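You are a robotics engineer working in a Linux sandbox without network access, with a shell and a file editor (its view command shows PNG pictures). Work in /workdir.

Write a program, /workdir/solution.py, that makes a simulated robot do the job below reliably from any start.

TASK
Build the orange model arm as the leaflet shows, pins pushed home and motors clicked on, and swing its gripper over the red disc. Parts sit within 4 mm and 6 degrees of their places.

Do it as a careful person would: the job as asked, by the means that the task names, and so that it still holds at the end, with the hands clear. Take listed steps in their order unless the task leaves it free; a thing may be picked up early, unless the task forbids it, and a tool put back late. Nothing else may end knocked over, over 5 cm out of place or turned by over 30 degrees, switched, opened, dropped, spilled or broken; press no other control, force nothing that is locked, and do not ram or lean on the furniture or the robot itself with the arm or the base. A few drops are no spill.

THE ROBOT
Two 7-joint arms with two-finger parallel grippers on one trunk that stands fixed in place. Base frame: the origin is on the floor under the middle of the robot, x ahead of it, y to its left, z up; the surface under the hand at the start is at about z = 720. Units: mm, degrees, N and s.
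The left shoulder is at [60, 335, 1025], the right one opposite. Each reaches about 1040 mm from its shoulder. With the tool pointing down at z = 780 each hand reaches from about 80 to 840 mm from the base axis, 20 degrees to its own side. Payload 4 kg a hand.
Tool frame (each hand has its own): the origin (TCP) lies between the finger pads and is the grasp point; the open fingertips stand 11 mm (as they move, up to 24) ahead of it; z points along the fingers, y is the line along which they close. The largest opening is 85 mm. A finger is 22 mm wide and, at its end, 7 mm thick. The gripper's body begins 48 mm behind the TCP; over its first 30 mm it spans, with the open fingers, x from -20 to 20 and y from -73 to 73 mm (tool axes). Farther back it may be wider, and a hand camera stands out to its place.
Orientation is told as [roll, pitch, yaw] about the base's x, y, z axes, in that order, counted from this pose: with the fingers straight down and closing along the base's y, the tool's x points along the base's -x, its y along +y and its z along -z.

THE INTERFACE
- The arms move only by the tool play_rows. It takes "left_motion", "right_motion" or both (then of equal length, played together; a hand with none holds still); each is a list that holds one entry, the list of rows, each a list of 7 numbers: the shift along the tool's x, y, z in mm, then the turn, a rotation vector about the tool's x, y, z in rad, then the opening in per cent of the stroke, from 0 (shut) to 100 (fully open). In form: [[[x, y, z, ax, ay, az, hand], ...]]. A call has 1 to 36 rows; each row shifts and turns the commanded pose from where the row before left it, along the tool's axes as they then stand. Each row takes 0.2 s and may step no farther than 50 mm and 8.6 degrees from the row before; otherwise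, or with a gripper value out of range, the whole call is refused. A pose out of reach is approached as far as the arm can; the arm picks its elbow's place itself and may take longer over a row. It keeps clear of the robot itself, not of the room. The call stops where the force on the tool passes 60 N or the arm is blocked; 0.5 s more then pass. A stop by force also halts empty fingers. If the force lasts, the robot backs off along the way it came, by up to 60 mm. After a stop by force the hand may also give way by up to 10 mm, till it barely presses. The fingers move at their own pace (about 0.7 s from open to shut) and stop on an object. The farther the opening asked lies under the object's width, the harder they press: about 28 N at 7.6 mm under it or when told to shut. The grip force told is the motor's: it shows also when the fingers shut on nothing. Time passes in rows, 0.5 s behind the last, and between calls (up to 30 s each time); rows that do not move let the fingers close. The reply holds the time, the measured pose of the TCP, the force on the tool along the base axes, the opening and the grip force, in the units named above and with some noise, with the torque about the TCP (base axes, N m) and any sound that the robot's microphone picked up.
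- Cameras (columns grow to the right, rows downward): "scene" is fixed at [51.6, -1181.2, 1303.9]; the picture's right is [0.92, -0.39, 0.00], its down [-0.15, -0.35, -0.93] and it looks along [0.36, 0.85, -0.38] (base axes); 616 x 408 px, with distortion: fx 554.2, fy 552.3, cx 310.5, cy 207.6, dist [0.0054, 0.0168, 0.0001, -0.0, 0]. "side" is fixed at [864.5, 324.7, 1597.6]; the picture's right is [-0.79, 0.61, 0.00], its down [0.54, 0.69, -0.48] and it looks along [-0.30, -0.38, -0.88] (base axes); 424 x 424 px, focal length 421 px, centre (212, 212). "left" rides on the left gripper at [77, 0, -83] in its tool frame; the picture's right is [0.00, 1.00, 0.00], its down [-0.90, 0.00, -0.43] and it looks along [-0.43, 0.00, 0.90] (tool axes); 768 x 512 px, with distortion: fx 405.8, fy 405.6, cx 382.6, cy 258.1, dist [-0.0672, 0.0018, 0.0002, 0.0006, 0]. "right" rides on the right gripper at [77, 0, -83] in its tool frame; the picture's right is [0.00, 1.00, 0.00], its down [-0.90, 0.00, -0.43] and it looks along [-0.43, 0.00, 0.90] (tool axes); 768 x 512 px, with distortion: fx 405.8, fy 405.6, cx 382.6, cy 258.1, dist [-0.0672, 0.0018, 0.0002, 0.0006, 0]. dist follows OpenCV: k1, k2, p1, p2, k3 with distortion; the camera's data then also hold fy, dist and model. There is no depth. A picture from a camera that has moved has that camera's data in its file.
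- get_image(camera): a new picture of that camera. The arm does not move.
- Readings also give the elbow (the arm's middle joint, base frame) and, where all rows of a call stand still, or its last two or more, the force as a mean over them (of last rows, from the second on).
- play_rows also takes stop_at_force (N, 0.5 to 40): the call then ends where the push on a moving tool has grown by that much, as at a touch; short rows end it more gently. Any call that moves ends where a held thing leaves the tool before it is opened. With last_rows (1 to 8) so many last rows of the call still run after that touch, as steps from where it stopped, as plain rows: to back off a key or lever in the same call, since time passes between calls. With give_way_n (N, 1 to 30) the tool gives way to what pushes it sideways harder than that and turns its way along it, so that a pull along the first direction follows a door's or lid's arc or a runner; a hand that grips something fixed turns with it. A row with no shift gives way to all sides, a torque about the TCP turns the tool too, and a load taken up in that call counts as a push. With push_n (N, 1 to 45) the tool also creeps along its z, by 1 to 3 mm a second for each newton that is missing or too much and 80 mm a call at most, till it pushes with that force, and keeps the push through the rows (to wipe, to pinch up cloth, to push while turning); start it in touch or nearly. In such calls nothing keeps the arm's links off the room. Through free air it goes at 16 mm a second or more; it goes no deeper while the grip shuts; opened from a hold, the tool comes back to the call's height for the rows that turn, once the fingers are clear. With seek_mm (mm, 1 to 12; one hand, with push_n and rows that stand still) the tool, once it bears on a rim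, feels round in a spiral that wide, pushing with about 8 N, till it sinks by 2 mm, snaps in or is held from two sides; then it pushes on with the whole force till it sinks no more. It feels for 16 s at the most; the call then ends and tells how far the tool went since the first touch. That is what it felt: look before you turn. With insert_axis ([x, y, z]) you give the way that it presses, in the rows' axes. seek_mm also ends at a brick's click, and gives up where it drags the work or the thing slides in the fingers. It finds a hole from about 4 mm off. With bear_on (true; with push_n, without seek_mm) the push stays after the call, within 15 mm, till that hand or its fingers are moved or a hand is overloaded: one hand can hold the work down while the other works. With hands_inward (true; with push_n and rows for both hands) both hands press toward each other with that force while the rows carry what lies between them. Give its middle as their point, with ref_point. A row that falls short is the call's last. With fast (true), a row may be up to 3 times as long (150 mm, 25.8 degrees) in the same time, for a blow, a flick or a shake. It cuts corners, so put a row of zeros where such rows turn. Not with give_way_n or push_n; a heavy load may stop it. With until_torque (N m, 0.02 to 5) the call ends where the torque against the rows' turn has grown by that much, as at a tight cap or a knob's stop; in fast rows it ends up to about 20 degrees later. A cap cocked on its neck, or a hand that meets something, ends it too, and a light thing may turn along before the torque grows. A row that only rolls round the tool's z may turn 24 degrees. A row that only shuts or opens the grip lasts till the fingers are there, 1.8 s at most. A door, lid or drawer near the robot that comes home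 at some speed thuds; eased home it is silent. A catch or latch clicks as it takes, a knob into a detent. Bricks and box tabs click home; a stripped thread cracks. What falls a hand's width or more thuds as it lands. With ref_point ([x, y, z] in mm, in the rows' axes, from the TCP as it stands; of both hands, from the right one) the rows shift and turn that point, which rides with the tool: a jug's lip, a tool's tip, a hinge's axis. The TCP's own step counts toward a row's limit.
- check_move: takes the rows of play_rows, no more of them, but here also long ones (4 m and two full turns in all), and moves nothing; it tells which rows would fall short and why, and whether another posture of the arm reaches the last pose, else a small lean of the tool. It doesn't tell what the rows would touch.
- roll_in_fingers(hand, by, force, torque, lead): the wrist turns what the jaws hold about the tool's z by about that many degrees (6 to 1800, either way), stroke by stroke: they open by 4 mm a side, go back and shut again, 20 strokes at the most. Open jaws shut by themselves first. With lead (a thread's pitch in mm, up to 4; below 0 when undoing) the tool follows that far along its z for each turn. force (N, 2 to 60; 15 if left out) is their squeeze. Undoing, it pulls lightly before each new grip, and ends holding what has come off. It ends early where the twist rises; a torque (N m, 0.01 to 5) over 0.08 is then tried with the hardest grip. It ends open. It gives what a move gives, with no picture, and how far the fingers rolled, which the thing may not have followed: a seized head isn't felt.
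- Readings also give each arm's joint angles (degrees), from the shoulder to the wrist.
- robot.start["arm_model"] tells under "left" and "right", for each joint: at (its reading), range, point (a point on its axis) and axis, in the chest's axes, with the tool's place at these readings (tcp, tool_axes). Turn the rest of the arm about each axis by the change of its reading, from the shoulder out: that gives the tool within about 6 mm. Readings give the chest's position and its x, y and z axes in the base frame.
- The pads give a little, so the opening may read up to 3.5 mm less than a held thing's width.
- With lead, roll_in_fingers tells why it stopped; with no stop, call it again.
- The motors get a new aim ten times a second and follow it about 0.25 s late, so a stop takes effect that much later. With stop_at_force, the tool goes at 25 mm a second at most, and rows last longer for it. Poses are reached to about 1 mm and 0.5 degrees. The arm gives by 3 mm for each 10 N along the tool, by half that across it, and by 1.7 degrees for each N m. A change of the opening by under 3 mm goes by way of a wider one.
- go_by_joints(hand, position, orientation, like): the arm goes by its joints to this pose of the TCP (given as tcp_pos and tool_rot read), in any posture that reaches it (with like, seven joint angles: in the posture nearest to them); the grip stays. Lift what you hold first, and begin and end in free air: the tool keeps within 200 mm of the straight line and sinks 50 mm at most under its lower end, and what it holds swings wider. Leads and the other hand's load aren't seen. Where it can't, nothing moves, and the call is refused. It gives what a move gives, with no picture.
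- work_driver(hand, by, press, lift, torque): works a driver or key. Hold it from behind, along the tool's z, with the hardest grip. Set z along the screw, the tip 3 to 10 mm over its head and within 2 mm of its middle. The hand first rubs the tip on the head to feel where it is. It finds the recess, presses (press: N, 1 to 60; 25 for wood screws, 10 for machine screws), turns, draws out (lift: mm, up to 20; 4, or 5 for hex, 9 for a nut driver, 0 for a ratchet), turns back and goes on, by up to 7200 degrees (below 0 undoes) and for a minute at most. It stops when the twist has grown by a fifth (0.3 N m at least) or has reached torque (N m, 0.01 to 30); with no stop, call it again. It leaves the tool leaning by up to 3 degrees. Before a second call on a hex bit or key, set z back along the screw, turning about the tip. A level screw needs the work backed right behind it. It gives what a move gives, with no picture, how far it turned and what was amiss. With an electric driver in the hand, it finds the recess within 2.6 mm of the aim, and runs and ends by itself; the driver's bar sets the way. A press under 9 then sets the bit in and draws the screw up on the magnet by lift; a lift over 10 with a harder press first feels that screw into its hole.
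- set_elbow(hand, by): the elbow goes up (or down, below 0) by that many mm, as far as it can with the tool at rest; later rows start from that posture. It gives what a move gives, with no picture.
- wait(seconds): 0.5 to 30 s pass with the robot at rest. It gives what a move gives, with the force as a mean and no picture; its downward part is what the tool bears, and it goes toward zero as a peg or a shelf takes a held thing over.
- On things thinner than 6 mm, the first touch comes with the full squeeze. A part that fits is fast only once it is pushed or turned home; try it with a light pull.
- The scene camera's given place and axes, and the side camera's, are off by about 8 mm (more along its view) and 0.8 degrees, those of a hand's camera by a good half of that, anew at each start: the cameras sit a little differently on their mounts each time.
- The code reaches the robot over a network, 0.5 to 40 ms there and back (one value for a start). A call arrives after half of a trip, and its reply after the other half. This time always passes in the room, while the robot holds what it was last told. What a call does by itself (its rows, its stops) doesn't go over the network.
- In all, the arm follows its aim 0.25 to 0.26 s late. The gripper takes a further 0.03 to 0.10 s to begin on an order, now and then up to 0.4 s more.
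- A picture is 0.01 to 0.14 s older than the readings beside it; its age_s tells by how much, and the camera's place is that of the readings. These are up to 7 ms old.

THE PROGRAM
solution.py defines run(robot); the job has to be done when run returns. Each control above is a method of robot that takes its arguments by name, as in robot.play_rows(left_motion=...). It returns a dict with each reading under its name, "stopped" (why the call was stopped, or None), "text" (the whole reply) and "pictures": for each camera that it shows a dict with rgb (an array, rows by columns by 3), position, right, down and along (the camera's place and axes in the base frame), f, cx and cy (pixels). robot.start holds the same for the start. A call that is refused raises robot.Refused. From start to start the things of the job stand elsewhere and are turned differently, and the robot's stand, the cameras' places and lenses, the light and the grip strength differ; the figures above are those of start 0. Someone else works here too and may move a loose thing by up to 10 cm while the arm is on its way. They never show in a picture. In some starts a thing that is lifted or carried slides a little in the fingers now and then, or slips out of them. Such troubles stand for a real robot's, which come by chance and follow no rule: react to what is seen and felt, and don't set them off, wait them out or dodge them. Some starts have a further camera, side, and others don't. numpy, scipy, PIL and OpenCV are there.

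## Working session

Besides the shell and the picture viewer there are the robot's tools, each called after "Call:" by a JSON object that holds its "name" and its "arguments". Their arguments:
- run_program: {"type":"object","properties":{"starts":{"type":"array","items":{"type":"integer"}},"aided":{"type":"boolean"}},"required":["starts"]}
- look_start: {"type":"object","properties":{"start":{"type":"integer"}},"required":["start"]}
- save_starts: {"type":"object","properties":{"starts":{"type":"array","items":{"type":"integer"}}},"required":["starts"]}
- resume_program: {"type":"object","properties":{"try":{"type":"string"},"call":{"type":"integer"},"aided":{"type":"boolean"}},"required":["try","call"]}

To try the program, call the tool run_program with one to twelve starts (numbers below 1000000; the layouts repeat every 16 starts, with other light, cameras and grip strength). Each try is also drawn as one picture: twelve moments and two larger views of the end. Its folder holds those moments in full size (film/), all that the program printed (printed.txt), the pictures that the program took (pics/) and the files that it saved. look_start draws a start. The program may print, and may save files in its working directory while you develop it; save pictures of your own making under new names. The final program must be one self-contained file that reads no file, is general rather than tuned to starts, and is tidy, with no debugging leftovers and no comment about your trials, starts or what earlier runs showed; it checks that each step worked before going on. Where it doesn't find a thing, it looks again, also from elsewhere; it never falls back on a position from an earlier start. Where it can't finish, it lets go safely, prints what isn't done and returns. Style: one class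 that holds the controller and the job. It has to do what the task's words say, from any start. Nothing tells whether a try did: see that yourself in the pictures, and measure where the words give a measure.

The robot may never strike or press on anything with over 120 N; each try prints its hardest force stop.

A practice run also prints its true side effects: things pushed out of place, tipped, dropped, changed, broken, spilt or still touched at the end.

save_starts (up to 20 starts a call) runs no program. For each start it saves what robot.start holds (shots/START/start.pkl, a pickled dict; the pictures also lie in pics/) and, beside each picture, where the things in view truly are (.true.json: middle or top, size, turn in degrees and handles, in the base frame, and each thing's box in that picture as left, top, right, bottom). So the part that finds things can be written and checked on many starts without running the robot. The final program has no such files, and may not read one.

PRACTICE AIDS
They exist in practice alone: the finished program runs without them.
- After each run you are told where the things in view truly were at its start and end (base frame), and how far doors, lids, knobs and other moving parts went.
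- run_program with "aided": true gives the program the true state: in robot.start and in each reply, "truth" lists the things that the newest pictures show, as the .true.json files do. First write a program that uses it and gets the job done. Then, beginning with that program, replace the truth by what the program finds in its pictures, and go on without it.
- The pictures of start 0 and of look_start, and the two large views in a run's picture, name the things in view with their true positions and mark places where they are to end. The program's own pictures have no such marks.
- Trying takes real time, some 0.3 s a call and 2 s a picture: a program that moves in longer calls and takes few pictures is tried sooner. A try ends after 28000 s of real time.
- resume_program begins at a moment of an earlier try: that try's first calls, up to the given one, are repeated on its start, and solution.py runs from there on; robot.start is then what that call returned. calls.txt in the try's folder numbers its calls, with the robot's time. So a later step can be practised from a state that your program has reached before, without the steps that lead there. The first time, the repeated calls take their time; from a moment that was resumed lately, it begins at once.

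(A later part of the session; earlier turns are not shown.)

```bash
cd /workdir && cat src/d_parts.py src/e_kit.py
```

```text
# ---------------------------------------------------------------- the shapes of the kit and of the hand

def plate_shape():
    screws = [mark(circle(3.8, 10.5, (x, y)), Z) for x in (-45, 185) for y in (-50, 50)]
    return shape([block((-55, 195), (-60, 60), (0, 10), "navy", 1.2), drum(10, (10, 30), "steel", 2.8),
                  drum(6, (10, 24), "steel", 2.3, at=(145, 0))], screws)


def stand_shape():
    rails = [block((x - 1.5, x + 1.5), (102, 131), (14, 19), "steel") for x in (8, 22, 78, 92)]
    return shape([block((-22, 22), (-18, 18), (0, 24), "steel"), block((77, 113), (-17, 17), (0, 68), "steel"),
                  block((22, 77), (-12, 12), (0, 3.5), "steel"), block((42.5, 57.5), (12, 102), (0, 3.5), "steel"),
                  block((3, 97), (102, 131), (0, 14), "steel")] + rails,
                 [window((-11, 11), (-8, 8), 24), window((84, 106), (-10, 10), 68)])


def leaflet_shape():
    return shape([slab([(0, 5), (1.8, 4), (150.3, 261.2), (148.5, 262.2)], (-210, 210), "white"),
                  block((0, 193), (-210, 210), (0, 2), "white")])


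def turret_shape():
    return shape([drum(29, (0, 24), "orange", 0.5), slab(arched((-15, 23), (24, 56), 5.2), (-16, 16), "orange"),
                  block((-46, -24), (-14, 14), (12, 24), "orange", 1.7), drum(4.8, (24, 30), "steel", 1, at=(-33, 0))],
                 [window((-6.6, 14.6), (-7.5, 7.5), 56), bore(5, 4, 43, 16), mark(circle(9), -Z)])


def lower_arm_shape():
    ball = 3.2 * unit([v for v in itertools.product((-1, 0, 1), repeat=3) if any(v)])

    def piece(*stations):
        core = np.array([(x + dx, y, z) for x, z in stations for dx in (-13, 13) for y in (-10.6, 10.6)])
        return solid((core[:, None] + ball).reshape(-1, 3), "orange", False)

    solids, holes = [piece((7, -23.7), (-7, 23.7))], []
    for s in (1, -1):
        solids += [piece((7 * s, -23.7 * s), (7 * s, -34.4 * s)),
                   block((7 * s - 10.2, 7 * s + 10.2), (-6.5, 6.5), sorted((-36 * s, -63.5 * s)), "orange", 1)]
        holes.append(bore(5, 7 * s, -50.5 * s, 6.5))
    return shape(solids, holes)


def forearm_shape():
    pegs = [drum(3, (25.5, 33), "steel", 1, at=(x, 0)) for x in (40, 118)]
    return shape([slab(arched((-20, 20), (0, 36), 6.9, 3.4), (-15.9, 15.9), "orange"),
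                  block((-58, -18), (-14.3, 14.3), (0.5, 16.6), "steel", 2.4),
                  block((17, 141), (-12.2, 12.2), (6, 25.6), "orange", 2.2),
                  block((138.4, 171.8), (-15.9, 15.9), (0.3, 26), "orange"), drum(4.8, (36, 44.5), "steel", 1)] + pegs,
                 [window((144.4, 165.8), (-9.7, 9.7), 26), bore(4.9, 0, 13.3, 15.9)])


def gripper_shape():
    claws = [slab([(2.1 * s, 0), (4.8 * s, 0), (8.9 * s, 22.4), (2.1 * s, 22.4)], (-4.8, 4.8), "black") for s in (-1, 1)]
    return shape([block((-14, 14), (-13, 13), (63, 80), "white", 1.5),
                  block((-10, 10), (-9, 9), (22.4, 64), "white", 1.2)] + claws)


def conduit_shape():
    bend = np.linspace(0, np.pi, 11)
    path = np.r_[[[39, 0, 12.5]], np.c_[39 * np.cos(bend), 0 * bend, 20.2 + 20.4 * np.sin(bend)], [[-39, 0, 12.5]]]
    rings = [apply(pose(p) @ aligned(Z, t), circle(5.4)) for p, t in zip(path, unit(np.gradient(path, axis=0)))]
    return shape([drum(8.8, (0, 12.5), "black", 0.5, at=(x, 0)) for x in (-39, 39)]
                 + [solid(np.vstack(pair), "black", False) for pair in zip(rings, rings[1:])])


def motor_shape(paint):
    return shape([drum(11.9, (11.2, 30.1), paint, 2.2), drum(11.9, (0, 11.2), "steel", 0.5)])


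def pedestal_shape():
    return shape([drum(28.9, (0, 23.7), "black", 0.5), drum(8, (23.7, 46.3), "steel", 3)], [mark(circle(11), -Z)])


def post_shape():
    return shape([drum(15, (0, 15.8), "steel", 0.5), drum(9, (15.8, 60), "steel", 0.5), drum(5, (60, 69), "steel", 1.7)])


def cradle_shape():
    return shape([drum(22.8, (0, 19.7), "steel", 0.5)], [mark(circle(17.5, 19.7), Z), mark(circle(6), -Z)])


def disc_shape():
    return shape([drum(29, (6.6, 18.5), "red", 0.4, 0.4), drum(16, (0, 6.6), "red")])


def pin_shape():
    return shape([drum(10.9, (-16.8, 0), "black", 1, 1.9), drum(4, (0, 31.4), "steel", 2.2)])


def fingertip(opening):
    """How far the fingertips stand ahead of the TCP."""
    return min(24.0, np.sqrt(57.15 ** 2 - (opening / 2 - 4.9) ** 2) - 32)


@functools.lru_cache(maxsize=None)
def hand_shape(opening):
    """Fingers, links, body, camera and wrist in the tool's axes, at a whole number of mm of opening."""
    half, tip = opening / 2, fingertip(opening)
    knuckle = np.interp(opening, (0, 28, 85), (62, 68, 72)), np.interp(opening, (0, 28, 85), (-62, -68, -88))
    links = [(11, [(half, tip), (half + 7, tip), (half + 7, tip - 38), (half, tip - 38)]),
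             (9, [(half + 6, tip - 2), (half + 13.5, tip - 7), (half + 14, tip - 40), (half + 6, tip - 40)]),
             (19.5, [(half + 1, tip - 43), (half + 4, tip - 37), (half + 11, tip - 37), (half + 14, tip - 43),
                     (20, -82), (6, -72)]),
             (13.5, [(half + 8, tip - 41), (half + 27, tip - 41), (half + 31, tip - 47), (knuckle[0], knuckle[1]),
                     (knuckle[0] - 5, knuckle[1] - 8), (30, -92)])]
    fingers = [solid([(x, s * y, z) for y, z in profile for x in (-width, width)], "black")
               for width, profile in links for s in (-1, 1)]
    return shape(fingers + [block((-20, 20), (-42, 42), (-101, -48), "black"), drum(46, (-350, -135), "white"),
                            drum(38, (-135, -98), "black"), block((-54, -28), (-17, 17), (-120, -82), "black"),
                            block((30, 99), (-15, 15), (-120, -84), "black"),
                            block((35, 80), (-45, 45), (-170, -135), "white")])


@functools.lru_cache(maxsize=None)
def hand_body(opening):
    return SimpleNamespace(form=hand_shape(opening), cloud=skin(hand_shape(opening), 4)[0])


# ---------------------------------------------------------------- the kit: how each part rests and is held

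PAINTS = dict(orange=0, red=1, blue=2, navy=2, black=3, steel=4, white=4)
SINGLE = np.eye(4)[None]
ROUND = np.array([turn(Z, a) for a in range(0, 360, 15)])


def halves(axis):
    return np.array([np.eye(4), turn(axis, 180)])


def hold(T, width, cost=0.0, spares=(20, 13, 7), square=None):
    """A tool pose in a part's axes: the width there, how poor a hold it is, and how much wider to open for it.

    square: what the pose becomes when a part that is taken with leaning fingers turns square to them.
    """
    return SimpleNamespace(pose=T, width=width, cost=cost, spares=spares, square=T if square is None else square)


def leaning(grips):
    """The grips with the fingers leant to either side, which reaches a little farther."""
    return [hold(grip.pose @ shift(z=12) @ turn(X, lean) @ shift(z=-15), grip.width + 3, grip.cost, (17, 12),
                 grip.pose @ shift(z=-7)) for grip in grips for lean in (-16, 16)]


def list_grips(form, cloud, pinches, is_round):
    """Every way to hold a part."""
    grips = []
    for spot, closing, width, bites, cost in pinches:
        for roll, degrees in itertools.product((0,) if is_round else (0, 180), range(0, 360, 15)):
            facing = pose(spot) @ aligned(Y, closing) @ turn(Y, degrees) @ turn(Z, roll)
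            for bite in bites:
                T = facing @ shift(z=bite - fingertip(width))
                if gap(hand_shape(round(width + 4)), T, cloud, 2) > 1.2:
                    grips.append(hold(T, width, cost + (max(bites) - bite) / 6))
    return grips


def part(form, paint, twins=SINGLE, downs=(-Z,), pinches=(), spacing=2.5):
    """A thing with its main paint and the turns that leave it unchanged.

    downs: the sides on which it can lie, the usual one first.
    pinches: spot, closing axis, width, how far the fingertips may reach past the spot, and how poor a hold that is.
    """
    cloud, paints = skin(form, spacing)
    return SimpleNamespace(form=form, paint=PAINTS[paint], twins=twins, is_round=twins is ROUND, cloud=cloud,
                           paints=np.array([PAINTS[p] for p in paints]), drawn=set(),
                           templates=[np.zeros((len(SIGHTS), *size), kind) for size, kind in (
                               ((40, 3), np.float32), ((40, 3), np.float32), ((12, 3), np.float32), ((12,), np.int32))],
                           rests=[shift(z=(form.points @ down).max()) @ aligned(down, -Z) for down in unit(downs)],
                           grips=list_grips(form, cloud, pinches, twins is ROUND))


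def make_kit():
    slant = (0.96, 0, 0.28)
    motor = [((0, 0, 19), Y, 24, (6, 10, 14), 0), ((0, 0, 11), Y, 24, (6, 9), 1)]
    pin = part(pin_shape(), "black", ROUND, [(0.975, 0, 0.22), X, -Z],
               [((0, 0, -7), Y, 22, (4, 7), 0), ((0, 0, -10.5), Y, 22, (4.5, 7.5), 0), ((0, 0, 23), Y, 8, (3,), 2)])
    return {
        "plate": part(plate_shape(), "navy", spacing=4),
        "stand": part(stand_shape(), "steel"),
        "leaflet": part(leaflet_shape(), "white", spacing=10),
        "forearm": part(forearm_shape(), "orange", SINGLE, [-Z, Y, -Y, (0.05, 0.54, 0.84), (0.05, -0.54, 0.84)], [
            ((0, 0, 20), Y, 32, (8, 14), 0), ((35, 0, 16), Y, 24.4, (6, 10), 0.7), ((80, 0, 16), Y, 24.4, (6, 10), 2),
            ((80, 0, 16), Z, 19.6, (6, 12), 3), ((-40, 0, 9), Y, 28.6, (5,), 3)]),
        "lower arm": part(lower_arm_shape(), "orange", halves(Y), [-Y, Y, (0.97, 0, 0.23), -Z], [
            ((-7, 0, 30), X, 32.4, (6, 9), 0.5), ((-6, 0, 26), Y, 27.6, (8, 14), 0), ((-7, 0, 52), Y, 13, (8, 12), 1),
            ((-7, 0, 52), X, 20.4, (4, 10), 1.5), ((0, 0, 0), slant, 31.1, (4, 9), 0),
            ((-3, 0, 10), slant, 31.1, (4, 9), 0), ((0, 0, 0), Y, 27.6, (6, 11), 0)]),
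        "turret": part(turret_shape(), "orange", SINGLE,
                       [-Z, (0, 0.93, 0.37), (0, -0.93, 0.37), (0.98, 0, 0.22), (-0.7, 0, 0.72), Z], [
            ((4, 0, 42), Y, 32, (7, 13), 0), ((4, 0, 42), X, 38, (7, 13), 0.3), ((0, 0, 14), Y, 58, (5, 9), 1),
            ((0, 0, 14), (1, 1, 0), 58, (5, 9), 1), ((0, 0, 14), (1, -1, 0), 58, (5, 9), 1)]),
        "disc": part(disc_shape(), "red", ROUND, [-Z, Z, X], [((0, 0, 12.5), Y, 58, (5, 8), 0)]),
        "blue motor": part(motor_shape("blue"), "blue", ROUND, [-Z, X, Z], motor),
        "pedestal": part(pedestal_shape(), "black", ROUND, [-Z, X, (0.71, 0, 0.7)],
                         [((0, 0, 13), Y, 58, (5, 9), 0), ((0, 0, 35), Y, 16, (5, 9), 1.5)]),
        "conduit": part(conduit_shape(), "black", halves(Z), [-Z, (0, -0.99, 0.12)], [
            ((0, 0, 40.6), Y, 10.8, (7, 13), 0), ((39, 0, 7), Y, 17.6, (4,), 2.5), ((0, 0, 40.6), Z, 10.8, (2.5,), 3)]),
        "shoulder pin": pin,
        "elbow pin": pin,
        "black motor": part(motor_shape("black"), "black", ROUND, [-Z, X, Z], motor),
        "gripper": part(gripper_shape(), "white", halves(Z), [-Z, (0, -1, -0.1), (-1, 0, -0.1), Z], [
            ((0, 0, 72), X, 28, (4, 6.5), 0), ((0, 0, 72), Y, 26, (4, 6.5), 0), ((0, 0, 76), X, 28, (4, 6.5), 0.7),
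            ((0, 0, 76), Y, 26, (4, 6.5), 0.7), ((0, 0, 42), X, 20, (5, 9), 1), ((0, 0, 42), Y, 18, (5, 9), 1)]),
        "cradle": part(cradle_shape(), "steel", ROUND, [-Z, Z, X], [((0, 0, 11), Y, 45.6, (4, 7), 0)]),
        "post": part(post_shape(), "steel", ROUND, [-Z, (0.99, 0, 0.14)], [
            ((0, 0, 45), Y, 18, (6, 12), 0), ((0, 0, 30), Y, 18, (6, 10), 0.5), ((0, 0, 8), Y, 30, (4, 9), 2)])}


def step(name, parent, seat, depth, way=-Z, force=6, clicks=False, proud=0.0):
    """A step of the leaflet: the part's seat on its parent, how deep it goes and which way (in its own axes)."""
    return SimpleNamespace(name=name, parent=parent, seat=seat, depth=depth, way=way, force=force, clicks=clicks, proud=proud)


STEPS = [step("pedestal", "plate", shift(z=10), 20),
         step("post", "plate", shift(145, 0, 10), 14),
         step("turret", "pedestal", shift(z=23.8), 22.5),
         step("cradle", "post", shift(z=60), 9),
         step("black motor", "turret", shift(-33, 0, 24), 6, clicks=True),
         step("disc", "cradle", shift(z=13.1), 6.6),
         step("lower arm", "turret", shift(-3, 0, 93.6), 26),
         step("shoulder pin", "turret", shift(4, -16, 43) @ turn(X, -90), 24.4, Z, force=3, proud=7),
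         step("forearm", "lower arm", shift(-7, 0, 37.6), 26),
         step("blue motor", "forearm", shift(z=36), 8.5, clicks=True),
         step("elbow pin", "forearm", shift(0, -15.9, 13.3) @ turn(X, -90), 24.4, Z, force=3, proud=7),
         step("conduit", "forearm", shift(79, 0, 25.6), 7.4, force=3),
         step("gripper", "forearm", shift(155.6, 0, -37), 63, force=3)]
STEP = {each.name: each for each in STEPS}
RACK = [shift(x, 98, 15.8) @ turn(X, -65) for x in (15, 85)]


def level(name):
    """How high above the table a part sits in the finished model."""
    return 0.0 if name == "plate" else STEP[name].seat[2, 3] + level(STEP[name].parent)
```

```bash
cd /workdir && cat src/c_vision.py src/f_search.py
```

```text
# ---------------------------------------------------------------- pictures

def told_pose(picture):
    axes = np.array([picture["right"], picture["down"], picture["along"]], float).T
    return pose(picture["position"], Rotation.from_matrix(axes).as_matrix())


def make_view(picture):
    """A picture freed of its lens distortion and balanced so that the grey bench looks grey."""
    focal, centre = np.array([picture["f"], picture.get("fy", picture["f"])]), np.array([picture["cx"], picture["cy"]])
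    lens = np.array([[focal[0], 0, centre[0]], [0, focal[1], centre[1]], [0, 0, 1]], float)
    image = cv2.GaussianBlur(np.asarray(picture["rgb"], np.float32), (0, 0), 0.6)
    maps = cv2.initUndistortRectifyMap(lens, np.array(picture.get("dist", np.zeros(5)), float), None, lens,
                                       image.shape[1::-1], cv2.CV_32FC1)
    image = cv2.remap(image, *maps, cv2.INTER_CUBIC, borderMode=cv2.BORDER_REPLICATE).clip(1, None)
    some = image[::4, ::4].reshape(-1, 3)
    tint = some / some.mean(1, keepdims=True)
    grey = (np.ptp(tint, axis=1) < 0.25) & (some.min(1) > 60) & (some.max(1) < 245) & (tint[:, 1] < 1.06)
    if grey.mean() > 0.1:
        image /= np.median(tint[grey], 0)
    return SimpleNamespace(image=image, focal=focal, centre=centre, screens=[], levels={},
                           light=float(np.median(some[grey if grey.mean() > 0.1 else ...].mean(1))))


def pixels(view, points):
    """Where points given in the camera's axes fall in the picture."""
    return points[..., :2] / np.maximum(points[..., 2:], 1.0) * view.focal + view.centre


def inside(view, uv, border=3):
    height, width = view.image.shape[:2]
    return np.all((uv >= border) & (uv <= (width - 1 - border, height - 1 - border)), -1)


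def sample(image, uv):
    flat = np.asarray(uv, np.float32).reshape(-1, 2)
    count = len(flat)
    flat = np.pad(flat, ((0, 256 - count % 256), (0, 0))).reshape(-1, 256, 2)
    values = cv2.remap(image, flat, None, cv2.INTER_LINEAR, borderMode=cv2.BORDER_REPLICATE)
    return values.reshape(-1, *image.shape[2:])[:count].reshape(uv.shape[:-1] + image.shape[2:])


def covered(view, points, others):
    """Which points the hands or other things hide from the camera."""
    result = np.zeros(len(points), bool)
    for form, T, margin in view.screens + [(form, T, -0.6) for form, T in others] if len(points) else ():
        back = inverse(T)
        result |= hidden(form, apply(back, points), apply(back, view.camera[:3, 3]), margin=margin)
    return result


def best_views(views, points, count=4):
    """The few views that show the points best."""
    def merit(view):
        local = apply(inverse(view.camera), points)
        shown = inside(view, pixels(view, local))
        shown[shown] = ~covered(view, points[shown], ())
        return shown.mean() ** 2 / max(np.linalg.norm(local.mean(0)), 250)

    return sorted(views, key=merit)[-count:] if len(views) > count else views


def trace(view, form, T, others=(), spacing=4.0):
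    """The visible edge points of a shape at pose T, with their pixels and outward normals in the picture."""
    C = inverse(view.camera) @ T
    eye = inverse(C)[:3, 3]
    distance = np.linalg.norm(eye - form.middle)
    line = outline(form, eye, max(spacing * distance / view.focal[0], form.radius / 50))
    uv = pixels(view, apply(C, line.points))
    keep = inside(view, uv) & (apply(C, line.points)[:, 2] > 20)
    keep[keep] = ~covered(view, apply(T, line.points[keep]), others)
    line = SimpleNamespace(**{name: value[keep] for name, value in vars(line).items()})
    line.uv, line.local, line.C, line.zoom = uv[keep], apply(C, line.points), C, max(1, 250 / distance)
    along = unit(pixels(view, apply(C, line.points + 0.2 * line.along)) - line.uv)
    normal = np.c_[-along[:, 1], along[:, 0]]
    outward = np.sum((pixels(view, apply(C, line.points + 0.2 * line.outward)) - line.uv) * normal, 1)
    line.normal = normal * np.where(outward < 0, -1, 1)[:, None]
    return line


def find_edges(view, line, reach):
    """For each edge point, the offset (pixels) and strength of the likeliest edge across it."""
    reach = round(2 * reach * line.zoom) / 2
    offsets = np.arange(-reach - 1.5, reach + 1.6, 0.5)
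    along = line.normal[:, ::-1] * (1, -1)
    across = line.uv[:, None] + offsets[:, None] * line.normal[:, None]
    profile = sum(sample(view.image, across + k * along[:, None]) for k in (-1.2, 0, 1.2)) / 3
    slope = np.sqrt(np.mean((profile[:, 2:] - profile[:, :-2]) ** 2, 2))
    before, here, after = slope[:, :-2], slope[:, 1:-1], slope[:, 2:]
    offsets = offsets[2:-2]
    merit = ((here >= before) & (here > after)) * here / (here + 12) * np.exp(-0.7 * (offsets / reach) ** 2)
    rows, best = np.arange(len(merit)), merit.argmax(1)
    before, here, after = before[rows, best], here[rows, best], after[rows, best]
    found = merit[rows, best] > 0
    fine = np.clip(0.25 * (after - before) / np.maximum(2 * here - before - after, 1e-6), -0.5, 0.5)
    return offsets[best] + fine * found, here * found


def edge_equations(view, line, reach):
    """Offsets of the edges, their weights, and their slopes by the shape's pose and by the camera's."""
    offset, strength = find_edges(view, line, reach)
    x, y, z = line.local.T
    nx, ny = (line.normal * view.focal).T
    push = np.c_[nx, ny, -(nx * x + ny * y) / z] / z[:, None] / line.zoom
    own = push @ line.C[:3, :3]
    return SimpleNamespace(offset=offset / line.zoom, weight=line.weight * np.clip((strength - 1.5) / 6, 0, 1),
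                           by_shape=np.c_[own, np.cross(line.points, own)],
                           by_camera=-np.c_[push, np.cross(line.local, push)])


def robust_step(slopes, offset, weight, information, pull, scale):
    """One step of a least-squares fit that ignores stray edges."""
    step = np.zeros(len(information))
    for _ in range(5):
        w = weight / (1 + ((offset - slopes @ step) / scale) ** 2) ** 2 / (0.6 + scale) ** 2
        normal = slopes.T @ (w[:, None] * slopes) + information
        step = np.linalg.solve(normal, slopes.T @ (w * offset) + information @ pull)
    return step


def fit(views, form, T, spread, others=(), reaches=(6, 4, 2.5, 2, 2), frame=np.eye(4)):
    """Draws a shape onto the edges in the views. The spread (mm, degrees) is how sure T is, along the frame's axes."""
    start, to_frame = T @ frame, inverse(frame)
    information = np.diag(1 / np.r_[spread[:3], np.radians(spread[3:])] ** 2)
    carry = np.kron(np.eye(2), frame[:3, :3])
    carry[:3, 3:] = np.cross(frame[:3, 3], frame[:3, :3].T).T
    for reach in reaches:
        rows = [edge_equations(view, line, reach) for view in views
                for line in [trace(view, form, T, others)] if len(line.uv) > 3]
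        if not rows:
            break
        slopes, offset, weight = (np.concatenate([getattr(row, name) for row in rows])
                                  for name in ("by_shape", "offset", "weight"))
        step = robust_step(slopes @ carry, offset, weight, information, to_step(inverse(T @ frame) @ start), reach / 2.5)
        T = T @ frame @ from_step(step) @ to_frame
    return T


# ---------------------------------------------------------------- finding things in pictures

SIGHTS = np.array([(np.sqrt(1 - z * z) * np.cos(2.39996 * k), np.sqrt(1 - z * z) * np.sin(2.39996 * k), z)
                   for k, z in enumerate(np.linspace(-0.99, 0.99, 100))], np.float32)
UNSEEN = np.array(8 * [0.2] + 5 * [0.4], np.float32)


def ramp(value, low, high):
    return np.clip((value - low) / (high - low), 0, 1)


def paint_layers(image, usual):
    """How well each pixel fits each paint. Glare washes colours out, so pale pixels count a little for them."""
    hue, rich, bright = cv2.split(cv2.cvtColor(image / usual, cv2.COLOR_RGB2HSV))
    dull = ramp(rich * np.minimum(bright, 1), 0.3, 0.18)
    washed = 0.25 * ramp(rich, 0.25, 0.12) * ramp(bright, 1.0, 1.2)
    coloured = [np.maximum(washed, ramp(abs((hue - middle + 180) % 360 - 180), width + 8, width)
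                           * ramp(rich, least, least + 0.12) * ramp(bright, 0.15, 0.3))
                for middle, width, least in ((26, 14, 0.22), (352, 12, 0.14), (218, 18, 0.1))]
    return np.dstack(coloured + [dull * ramp(bright, 0.85, 0.6), dull * ramp(bright, 0.3, 0.5)])


def edge_layers(image):
    """How well each pixel lies near an edge in each of eight directions."""
    gx, gy = (cv2.Sobel(image, -1, *order, scale=1 / 8) for order in ((1, 0), (0, 1)))
    xx, yy, xy = (cv2.transform(product, np.full((1, 3), 1 / 3)) for product in (gx * gx, gy * gy, gx * gy))
    strength, doubled = ramp(np.sqrt(xx + yy), 2.0, 8.0), np.arctan2(2 * xy, xx - yy)
    layers = [cv2.GaussianBlur(cv2.dilate(strength * ramp(np.cos(doubled - k * np.pi / 4), 0.5, 0.9), np.ones((2, 2))),
                               (0, 0), 0.9) for k in range(8)]
    return np.dstack([layers[k] - 0.4 * layers[k - 4] for k in range(8)])


def clues(view, shrink, others):
    """The edge and paint layers of the shrunk picture, and where neither the hands nor known things are in the way."""
    if shrink not in view.levels:
        image = cv2.resize(view.image, None, fx=1 / shrink, fy=1 / shrink, interpolation=cv2.INTER_AREA)
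        view.levels[shrink] = np.dstack([edge_layers(image), paint_layers(image, view.light)]).astype(np.float16)
    layers = view.levels[shrink].astype(np.float32)
    free = np.pad(np.ones(np.subtract(layers.shape[:2], 2), np.uint8), 1)
    for form, T, *_ in view.screens + others:
        C = inverse(view.camera) @ T
        for s in form.solids:
            points = apply(C, s.points)
            if points[:, 2].max() > 20:
                rim = cv2.convexHull((pixels(view, points[points[:, 2] > 20]) / shrink).astype(np.int32))
                cv2.polylines(free, [rim], True, 0, 2)
                if s.paint != "navy":
                    cv2.fillConvexPoly(free, rim, 0)
    layers[free == 0] = UNSEEN
    return layers, free.astype(np.float32)


def templates(thing, sights):
    """Edge points, their directions, painted points and their paints, of a thing as seen from each of the SIGHTS."""
    for sight in set(sights.tolist()) - thing.drawn:
        eye = thing.form.middle + 350 * SIGHTS[sight]
        line = outline(thing.form, eye, thing.form.radius / 15)
        share = np.cumsum(line.weight * (1 + line.rim))
        edge = np.searchsorted(share, (np.arange(40) + 0.5) / 40 * share[-1])
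        some = np.arange(0, len(thing.cloud), len(thing.cloud) // 100)
        shown = some[~hidden(thing.form, thing.cloud[some], eye)]
        shown = shown[np.linspace(0, len(shown) - 1, 12).astype(int)]
        for store, value in zip(thing.templates, (line.points[edge], line.along[edge], thing.cloud[shown],
                                                  8 + thing.paints[shown])):
            store[sight] = value
        thing.drawn.add(sight)
    return thing.templates


def look_up(layers, u, v, layer=0):
    rows, columns, depth = np.atleast_3d(layers).shape
    u, v = np.clip(u, 0, columns - 1).astype(np.int32), np.clip(v, 0, rows - 1).astype(np.int32)
    return layers.ravel()[(v * columns + u) * depth + layer]


def projector(view, shrink):
    """The matrix that takes points of the room to homogeneous pixels of the shrunk picture."""
    lens = np.eye(4)
    lens[:2, :3] = np.c_[np.diag(view.focal), view.centre + 0.5] / shrink
    return lens @ inverse(view.camera)


def likeness(view, shrink, layers, thing, poses):
    """How well the picture shows the thing at each of the poses."""
    P = projector(view, shrink)[:3].astype(np.float32) @ poses
    eyes = np.einsum("nji,nj->ni", poses[:, :3, :3], view.camera[:3, 3].astype(np.float32) - poses[:, :3, 3])
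    sights = np.argmax((eyes - thing.form.middle.astype(np.float32)) @ SIGHTS.T, 1)
    points, along, painted, paint = templates(thing, sights)

    def project(stored, which, weight=1):
        return np.moveaxis(P[which, :, :3] @ stored[sights[which]].swapaxes(1, 2) + weight * P[which, :, 3:], 1, 0)

    u, v, depth = project(painted, slice(None))
    score = look_up(layers, u / depth, v / depth, paint[sights]).mean(1)
    good = score > 0.3
    (u, v, depth), (du, dv, dz) = project(points, good), project(along, good, 0)
    u, v = u / depth, v / depth
    direction = (np.arctan2(du - u * dz, v * dz - dv) * np.float32(8 / np.pi) + 8.5).astype(np.int32) & 7
    score[good] = look_up(layers, u, v, direction).mean(1) * (0.3 + 0.7 * score[good])
    return score * good


def prospects(views, thing, middles, shrink, others):
    """The spots, the most promising first, where a thing's middle may be, and a function that scores poses at them."""
    stacks, weights, promise = [], [], 0
    for view in views:
        layers, free = clues(view, shrink, list(others))
        P = projector(view, shrink).astype(np.float32)
        u, v, depth = P[:3, :3] @ middles.T.astype(np.float32) + P[:3, 3:]
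        depth = np.maximum(depth, 50)
        u, v = u / depth, v / depth
        size = int(thing.form.radius * view.focal[0] / np.median(depth).clip(150, 400) / shrink) | 1
        shown, paint, edges = (cv2.blur(layer * free, (k * size, k * size), borderType=cv2.BORDER_CONSTANT) for layer, k in (
            (1, 2), (layers[..., 8 + thing.paint], 1), (np.maximum.reduce(cv2.split(layers)[:8]), 2)))
        shown = np.pad(shown[1:-1, 1:-1], 1)
        weights.append(look_up(shown, u, v) ** 2 * (300 / np.maximum(depth, 300)) ** 2)
        likely = np.sqrt(np.abs(paint * edges))
        promise += weights[-1] * look_up(likely / (cv2.blur(likely, (5 * size, 5 * size)) + 0.1), u, v)
        stacks.append(layers)
    weights = np.array(weights)
    order = np.argsort(-promise / (weights.sum(0) + 0.05))
    weights *= weights >= np.maximum(np.sort(weights, 0)[-3:][0], 0.03)

    def score(poses, spots):
        total, poses = np.zeros(len(poses)), poses.astype(np.float32)
        for view, layers, weight in zip(views, stacks, weights[:, spots]):
            for some in np.array_split(np.nonzero(weight)[0], len(poses) // 4000 + 1):
                total[some] += weight[some] * likeness(view, shrink, layers, thing, poses[some])
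        return total / (weights[:, spots].sum(0) + 0.05)

    return order, score


def distinct(thing, poses, scores, count, spacing):
    """The few best poses that differ from each other by the spacing."""
    best = []
    for k in np.argsort(-scores)[:150]:
        if scores[k] > 0.1 and len(best) < count and all(misfit(thing, poses[k], other) > spacing for other in best):
            best.append(poses[k])
    return best


def match(views, thing, turns, spots, shrink, others=(), effort=1):
    """Tries a thing in each of the turns, shifted to the most promising of the spots. Gives the likeliest poses."""
    order, score = prospects(views, thing, spots + apply(turns[0], thing.form.middle), shrink, others)
    order = order[:effort * min(30000 // len(turns), 6000)]
    poses, order = np.repeat(turns, len(order), 0), np.tile(order, len(turns))
    poses[:, :3, 3] += spots[order]
    return distinct(thing, poses, score(poses, order), 2 + 2 * effort, 6 * shrink)


def match_tumbled(views, thing, spots, others):
    """The likeliest poses in any attitude: random ones about the spots, which climb from coarse pictures to fine."""
    def scattered(turns, middles):
        poses = np.tile(np.eye(4), (len(middles), 1, 1))
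        poses[:, :3, :3], poses[:, :3, 3] = turns.as_matrix(), middles - turns.apply(thing.form.middle)
        return poses

    random, radius = np.random.default_rng(len(spots)), thing.form.radius
    coarse = 8 if radius > 100 else 4 if radius > 35 else 2
    order, score = prospects(views, thing, spots, coarse, others)
    homes = order[(1500 * random.random(300000) ** 2).astype(int)]
    turns, middles = Rotation.from_quat(random.normal(size=(len(homes), 4))), spots[homes]
    scores = score(scattered(turns, middles), homes)
    for count, shrink, stride in ((4000, coarse, 0.14), (2000, coarse, 0.08), (1000, coarse // 2, 0.06),
                                  (400, coarse // 2, 0.03), (200, 2, 0.02)):
        score, kept = prospects(views, thing, spots, max(shrink, 2), others)[1], np.repeat(np.argsort(-scores)[:count], 40)
        steps = random.normal(0, stride, (len(kept), 6)) * (np.arange(len(kept)) % 40 > 0)[:, None]
        turns = turns[kept] * Rotation.from_rotvec(steps[:, 3:])
        middles, homes = middles[kept] + 0.5 * radius * steps[:, :3], homes[kept]
        scores = score(scattered(turns, middles), homes)
        best = scores.reshape(-1, 40).argmax(1) + 40 * np.arange(count)
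        turns, middles, homes, scores = turns[best], middles[best], homes[best], scores[best]
    return distinct(thing, scattered(turns, middles), scores, 8, radius / 5)


def misfit(thing, A, B):
    """How far (mm) the ends of a thing lie apart between two poses, whichever way round it looks the same."""
    ends = thing.form.middle + np.vstack([np.eye(3), -np.eye(3)]) * thing.form.reach
    if thing.is_round:
        return np.linalg.norm(apply(A, ends[[2, 5]]) - apply(B, ends[[2, 5]]), axis=1).max()
    return min(np.linalg.norm(apply(A, ends) - apply(B @ twin, ends), axis=1).max() for twin in thing.twins)


def rate(views, thing, T, others=()):
    """From 0 to 1, how well the views bear out a thing at pose T, and how much of it they show."""
    scores, shares = [], []
    for view in views:
        line = trace(view, thing.form, T, others)
        if len(line.uv) < 8:
            continue
        offset, strength = find_edges(view, line, 2.5)
        at, along = line.uv + offset[:, None] * line.normal, line.normal[:, ::-1] * (0.5, -0.5)
        askew = np.sqrt(np.mean((sample(view.image, at + along) - sample(view.image, at - along)) ** 2, 1))
        hits = ramp(strength, 1.5, 5) * ramp(abs(offset) / line.zoom, 1.8, 0.8) * ramp(askew / (strength + 1), 0.7, 0.35)
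        some = np.arange(0, len(thing.cloud), len(thing.cloud) // 200)
        some = some[~hidden(thing.form, thing.cloud[some], inverse(line.C)[:3, 3])]
        uv = pixels(view, apply(line.C, thing.cloud[some]))
        shown = inside(view, uv) & ~covered(view, apply(T, thing.cloud[some]), others)
        if shown.any():
            paints = paint_layers(sample(view.image, uv[shown][None]), view.light)[0]
            colour = paints[np.arange(len(paints)), thing.paints[some[shown]]].mean()
            scores.append(np.average(hits, weights=line.weight * (1 + line.rim)) * min(1, 0.25 + colour))
            shares.append(shown.mean())
    shares = np.array(shares) ** 2
    return (np.dot(scores, shares) / (shares.sum() + 0.04), np.sqrt(shares.sum())) if scores else (0.0, 0.0)


def calibrate(views, things, mounts, reach, seen=None):
    """One step of fitting the cameras' mounts and the poses of things that lie on the table, all together.

    things: shape and pose of each. seen: where each view shows the first thing, while the views still disagree.
    Gives the mounts, the poses, and how much higher the table lies.
    """
    hands, blocks, offsets, weights = list(mounts), [], [], []
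    for (v, view), (k, (form, T)) in itertools.product(enumerate(views), enumerate(things)):
        P = seen[v] if seen else T
        line = trace(view, form, P, things[:k] + things[k + 1:])
        if len(line.uv) > 8:
            row = edge_equations(view, line, reach)
            by_pose = row.by_shape @ np.kron(np.eye(2), T[:3, :3].T)
            blocks.append(np.hstack([row.by_camera * (hand == view.hand) for hand in hands] + [by_pose[:, 2:3]]
                                    + [by_pose[:, [0, 1, 5]] * (each == k) for each in range(len(things))]))
            offsets.append(row.offset + row.by_shape @ to_step(inverse(T) @ P))
            weights.append(row.weight / np.sqrt(1 + len(line.uv) / 60))
    information = np.diag(1 / np.array(2 * [5, 5, 5, 0.01, 0.01, 0.01] + [10] + len(things) * [20, 20, 0.2]) ** 2)
    change = robust_step(np.vstack(blocks), np.concatenate(offsets), np.concatenate(weights), information,
                         np.zeros(len(information)), 10 if seen else reach / 2.5)
    poses = [pose(T[:3, 3] + (x, y, change[12]), turn(Z, np.degrees(yaw))[:3, :3] @ T[:3, :3])
             for (_, T), (x, y, yaw) in zip(things, change[13:].reshape(-1, 3))]
    return {hand: mounts[hand] @ from_step(change[6 * k:]) for k, hand in enumerate(hands)}, poses, change[12]
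```

```bash
cd /workdir && cat src/g_builder.py
```

```text
# ---------------------------------------------------------------- the job

OTHER = {"left": "right", "right": "left"}
OPEN = 85.0
HOVER = 70.0
ASIDE = -25.0
FIXTURES = ("plate", "stand", "leaflet")
SWINGING = ("turret", "lower arm", "forearm")
SEEN, FOUND, SURE = 0.4, 0.5, 0.65  # how well the pictures bear out a pose
BENCH = np.array([(-340, -240), (500, 300)])  # corners of this workplace in the plate's axes

# How sure a pose is before a fit: mm along and degrees about three axes.
RESTING = (15, 15, 0.03, 0.03, 0.03, 12)
LEANING = (8, 8, 8, 10, 10, 10)
GRIPPED = (3, 0.3, 3, 1, 6, 1)
SEATED = (1, 1, 0.5, 1, 1, 3)
SWUNG = (3, 3, 1, 1.5, 1.5, 3)
SWAYED = (3, 3, 1.5, 3, 3, 4)

# How far from a thing's outline each step of a fit looks for edges (pixels).
NEAR = (8, 5, 3, 2, 2)
WIDE = (12, 10, 8, 6, 4, 2.5, 2, 2)
NOTHING = SimpleNamespace(pose=None, score=0.0, share=0.0)


class Stuck(Exception):
    """The job cannot go on."""


def cheapest(costs, judge, bound=np.inf):
    """The best option below the bound, where judge(k) makes option k with a cost of at least costs[k], or None."""
    best = None
    for k in np.argsort(costs):
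        if costs[k] >= bound:
            break
        option = judge(k)
        if option and option.cost < bound:
            best, bound = option, option.cost
    return best


def grid(xs, ys, zs):
    return np.stack(np.meshgrid(xs, ys, zs), -1).reshape(-1, 3).astype(float)


def backed(T, distance):
    """A tool pose drawn back along the fingers."""
    return T @ shift(z=-distance)


class Builder:
    """Finds the parts of the model arm, puts them together as the leaflet shows, and swings the arm over the disc."""

    def __init__(self, robot):
        self.robot, self.reading = robot, robot.start
        self.kit = make_kit()
        self.arms = {hand: measure_arm(robot.start, hand) for hand in SIDE}
        self.aim = {hand: self.tool(hand) for hand in SIDE}
        self.opening = dict.fromkeys(SIDE, OPEN)
        self.mounts = {hand: inverse(self.aim[hand]) @ told_pose(robot.start["pictures"][hand]) for hand in SIDE}
        self.table = 720.0
        self.unknown_height = 265.0
        self.places = {}
        self.held = {}
        self.missing = {}
        self.built = []
        self.unfastened = set()
        self.recent = []
        self.shunned = []
        self.misses = dict.fromkeys(STEP, 0)
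        self.clicks = 0

    # ------------------------------------------------------------ moving

    def tool(self, hand):
        return from_angles(self.reading[hand + "_tcp_pos"], self.reading[hand + "_tool_rot"])

    def width(self, hand):
        return float(np.clip(self.reading[hand + "_grip_width"], 0, OPEN))

    def holder(self, name):
        return next((hand for hand, load in self.held.items() if load.name == name), None)

    def rows(self, hand, poses):
        chain = [self.aim[hand], *poses]
        return {hand + "_motion": [[[*map(float, to_step(inverse(a) @ b)), 100 * self.opening[hand] / OPEN]
                                    for a, b in zip(chain, poses)]]}

    def play(self, hand, poses, **options):
        """Runs the tool through the poses. False if it was stopped, fell short or lost its load."""
        for first in range(0, len(poses), 36):
            self.reading = self.robot.play_rows(**self.rows(hand, poses[first:first + 36]), **options)
            self.clicks += sum("heard" in line and ("snap" in line or "click" in line)
                               for line in self.reading["text"].splitlines())
            through = not self.reading["stopped"] and "out of reach" not in self.reading["text"]
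            self.aim[hand] = poses[first:first + 36][-1] if through and "push_n" not in options else self.tool(hand)
            if hand in self.held and not through and self.width(hand) < self.held[hand].width - 5:
                self.reading = self.robot.wait(seconds=0.7)
            for each in [each for each in self.held if self.width(each) < 2.5]:
                name = self.held.pop(each).name
                print(f"The {name} slipped out of the fingers.")
                self.missing[name], through = shift(*self.tool(each)[:2, 3], self.table) @ self.kit[name].rests[0], False
            if not through:
                return False
        return True

    @staticmethod
    def line(A, B, pace=40.0, long_way=False):
        distance, degrees = apart(A, B)
        count = max(distance / pace, (360 - degrees if long_way else degrees) / 7, 1)
        while True:
            poses = between(A, B, int(np.ceil(count)), long_way)
            if max(apart(a, b)[1] for a, b in zip([A, *poses], poses)) < 8.3:
                return list(poses)
            count *= 1.15

    def move(self, hand, T, pace=20.0, **options):
        return self.play(hand, self.line(self.aim[hand], T, pace), **options)

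    def set_fingers(self, hand, opening):
        if abs(opening - self.opening[hand]) > 0.5:
            self.opening[hand] = float(opening)
            self.play(hand, [self.aim[hand]] * 2)

    def creep(self, hand, T, way, stages):
        """Comes up to T along a way, correcting at each stage what friction in the joints has left over."""
        for count, back in enumerate((*stages, 0, 0, 0)):
            now = self.tool(hand)
            error = T[:3, 3] - now[:3, 3]
            if count > len(stages) and np.linalg.norm(np.cross(error, way)) < 0.45 and abs(error @ way) < 1:
                break
            self.aim[hand] = now
            if not self.move(hand, shift(*(-way * back)) @ T, 10, stop_at_force=6):
                return False
        return True

    def strain(self, hand, poses):
        """What it costs the arm to hold each pose: tilt, joints near their limits, reaching across. inf: out of reach."""
        arm, poses = self.arms[hand], np.asarray(poses)
        flat = poses.reshape(-1, 4, 4)
        cost = np.full(len(flat), np.inf)
        wrist = flat[:, :3, 3] - arm.hand * flat[:, :3, 2]
        tilt, across = angle(flat[:, :3, 2], -Z), -arm.side * wrist[:, 1]
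        near = (np.linalg.norm(wrist - arm.shoulder, axis=1) < arm.upper + arm.fore) & (tilt < 125) & (across < 260)
        if near.any():
            bent = postures(arm, flat[near])
            room = (bent.room - abs(np.degrees(SWIVELS) - 25) / 15).max(1)
            room = np.minimum(room, arm.limits[6, 1] - abs(bent.joints[:, USUAL, 6]))
            cost[near] = np.where(room > 3, (tilt[near] / 35) ** 2 + ramp(room, 15, 3) * 3
                                  + ramp(across[near], -150, 260) * 1.5, np.inf)
        return cost.reshape(poses.shape[:-2])

    def scenery(self, *but):
        """Shape and pose of every known thing."""
        poses = {**self.places, **{load.name: self.tool(hand) @ inverse(load.pose) for hand, load in self.held.items()}}
        return [(self.kit[name].form, T) for name, T in poses.items() if name not in but]

    def obstacles(self, *but):
        """Points on every thing, a missing one where it was last, and fences where the neighbours' work begins."""
        clouds = [placed(self.kit[name], T) for name, T in {**self.places, **self.missing}.items() if name not in but]
        for xs in ((-420, -440), (500, 520, 560, 600)) if "plate" in self.places else ():
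            fence = apply(self.places["plate"], grid(xs, np.arange(-100, 400, 15), np.arange(10, 101, 15)))
            clouds.append(SimpleNamespace(**extent(fence)))
        return clouds

    def height(self, form, T):
        return (form.points @ T[2, :3]).min() + T[2, 3] - self.table - self.unknown_height

    def bodies(self, hand, T):
        """The hand, and its load if it has one, each with its pose when the tool is at T."""
        loads = [self.held[hand]] if hand in self.held else []
        return [(hand_body(2 * round(self.width(hand) / 2)), T)] + [(self.kit[load.name], T @ inverse(load.pose))
                                                                    for load in loads]

    def clearance(self, hand, T, clouds, limit):
        """How far the hand and its load would stay from the clouds and the table."""
        for body, P in self.bodies(hand, T):
            limit = least_gap(body.form, P, clouds, min(limit, self.height(body.form, P)))
        return limit

    def leg_maker(self, hand, start, goal, margin):
        """A function that gives the poses from A to B if the arm reaches them and keeps the margin, or else None."""
        arm, other = self.arms[hand], OTHER[hand]
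        clouds = self.obstacles() + [placed(body, T) for body, T in self.bodies(other, self.tool(other))]
        ends = [(T, min(8, self.clearance(hand, T, clouds, 10) - 1.5)) for T in (start, goal)]
        least = min(1, postures(arm, start).room.max() - 1)

        def clear(T):
            need = min(margin, *(room + margin / 50 * (np.linalg.norm((T - end)[:2, 3]) + apart(T, end)[1])
                                 for end, room in ends))
            return self.clearance(hand, T, clouds, need + 1) > need

        def leg(A, B):
            for long_way in (False, True):
                poses = self.line(A, B, 16 + margin, long_way)
                bent = postures(arm, [A] + poses)
                if bent.room.max(1).min() >= least and abs(np.diff(bent.joints[:, USUAL, 6])).max() < 200:
                    return poses if all(clear(T) for first in (2, 0, 1, 3) for T in poses[::-1][first::4]) else None

        return leg

    def routes(self, hand, start, goal, detours):
        """Ways from start to goal that keep clear of things: straight; up, across and down; or by random detours."""
        def joined(corners):
            legs = []
            for A, B in zip(corners, corners[1:]):
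                legs.append(leg(A, B) if max(apart(A, B)) > 0.01 else [])
                if legs[-1] is None:
                    return []
            return [[T for poses in legs for T in poses + poses[-1:]]]

        leg = self.leg_maker(hand, start, goal, 22)
        yield from joined([start, goal])
        for lift in (0, 30, 60, 100, 150, 210):
            top = max(start[2, 3], goal[2, 3]) + lift
            yield from joined([start, *(shift(z=top - T[2, 3]) @ T for T in (start, goal)), goal])
        random, trees = np.random.default_rng(len(self.shunned)), ([[start]], [[goal]])
        for margin in (22, 14, 9, 9) if detours else ():
            leg = self.leg_maker(hand, start, goal, margin)
            for side in 50 * (0, 1):
                chain, far = trees[side][random.integers(len(trees[side]))], trees[1 - side]
                inward = unit((self.arms[hand].shoulder - chain[-1][:3, 3]) * (1, 1, 0))
                way = random.uniform(30, 130) * (0.4 * inward + 0.4 * Z + random.normal(0, 0.5, 3))
                turned = between(chain[-1], far[0][0], 8, random.random() < 0.2)[random.integers(8)]
                T = pose(chain[-1][:3, 3] + way, (turned if random.random() < 0.4 else chain[-1])[:3, :3])
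                if leg(chain[-1], T):
                    trees[side].append(chain + [T])
                    for rest in [far[0], far[-1], min(far, key=lambda each: sum(apart(each[-1], T)))][:len(far)]:
                        if leg(T, rest[-1]):
                            corners = (chain + [T] + rest[::-1])[::1 - 2 * side]
                            for k in range(len(corners) - 2, 0, -1):
                                if leg(corners[k - 1], corners[k + 1]):
                                    del corners[k]
                            yield from joined(corners)

    def reachable(self, hand, poses):
        try:
            reply = self.robot.check_move(**self.rows(hand, poses[:-2][::-(len(poses) // 34 + 1)][::-1] + poses[-2:]))
        except self.robot.Refused:
            return False
        return not reply.get(hand + " hand would fall short")

    def route(self, hand, goal, beyond=(), detours=False):
        """The first of the routes to the goal that the arm can follow, on to the poses beyond; or None."""
        if apart(self.aim[hand], self.tool(hand))[0] > 3:
            self.aim[hand] = self.tool(hand)
        return next((poses for poses in itertools.islice(self.routes(hand, self.aim[hand], goal, detours), 8 if detours else 3)
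                     if self.reachable(hand, poses + [goal, *beyond])), None)

    def home(self, hand):
        return from_angles((440, 520 * SIDE[hand], self.table + 390), (0, 0, 70 * SIDE[hand]))

    def flipped(self, hand):
        """Whether an arm's wrist or shoulder has flipped over, so that its joints end elsewhere than usual."""
        usual, joints = postures(self.arms[hand], self.tool(hand)).joints[0], self.reading[hand + "_joint angles"]
        return joints[5] < 0 or abs(usual - joints).max(1).min() > 70

    def unwind(self, hand):
        """Brings a flipped arm back into its usual posture, after swinging it up and aside about its shoulder."""
        start, goal, shoulder = self.tool(hand), self.home(hand), pose(self.arms[hand].shoulder)
        here, there = apply(inverse(shoulder), [start[:3, 3], goal[:3, 3]])
        for part, rise in itertools.product((1, 0.6, 0.3, 0), (0, 50, -40)):
            if not self.flipped(hand):
                return
            toward = np.r_[(here + part * (there - here))[:2], there[2] + rise + 50 * (1 - part)]
            poses = self.route(hand, shoulder @ aligned(here, toward) @ inverse(shoulder) @ start)
            if poses is not None and self.play(hand, poses) and self.flipped(hand):
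                with contextlib.suppress(self.robot.Refused):
                    self.reading = self.robot.go_by_joints(
                        hand=hand, position=goal[:3, 3].tolist(), orientation=to_angles(goal).tolist(),
                        like=postures(self.arms[hand], goal).joints[0, USUAL].tolist())
                    self.aim[hand] = self.tool(hand)

    def travel(self, hand, goal, *beyond):
        """Takes the hand through free air to the goal. False if it doesn't get there or loses its load."""
        loaded, poses = hand in self.held, self.route(hand, goal, beyond)
        if poses is None:
            self.unwind(hand)
            poses = self.route(hand, goal, beyond, detours=True)
        if poses is None:
            self.shunned.append((hand, goal))
            return False
        return self.play(hand, poses) and apart(self.tool(hand), goal)[0] < 8 and loaded == (hand in self.held)

    def park(self, hand):
        """Takes a hand out of the other's way."""
        if apart(self.tool(hand), self.home(hand))[0] > 30 and self.travel(hand, self.home(hand)):
            self.unwind(hand)
        return apart(self.tool(hand), self.home(hand))[0] <= 30
```

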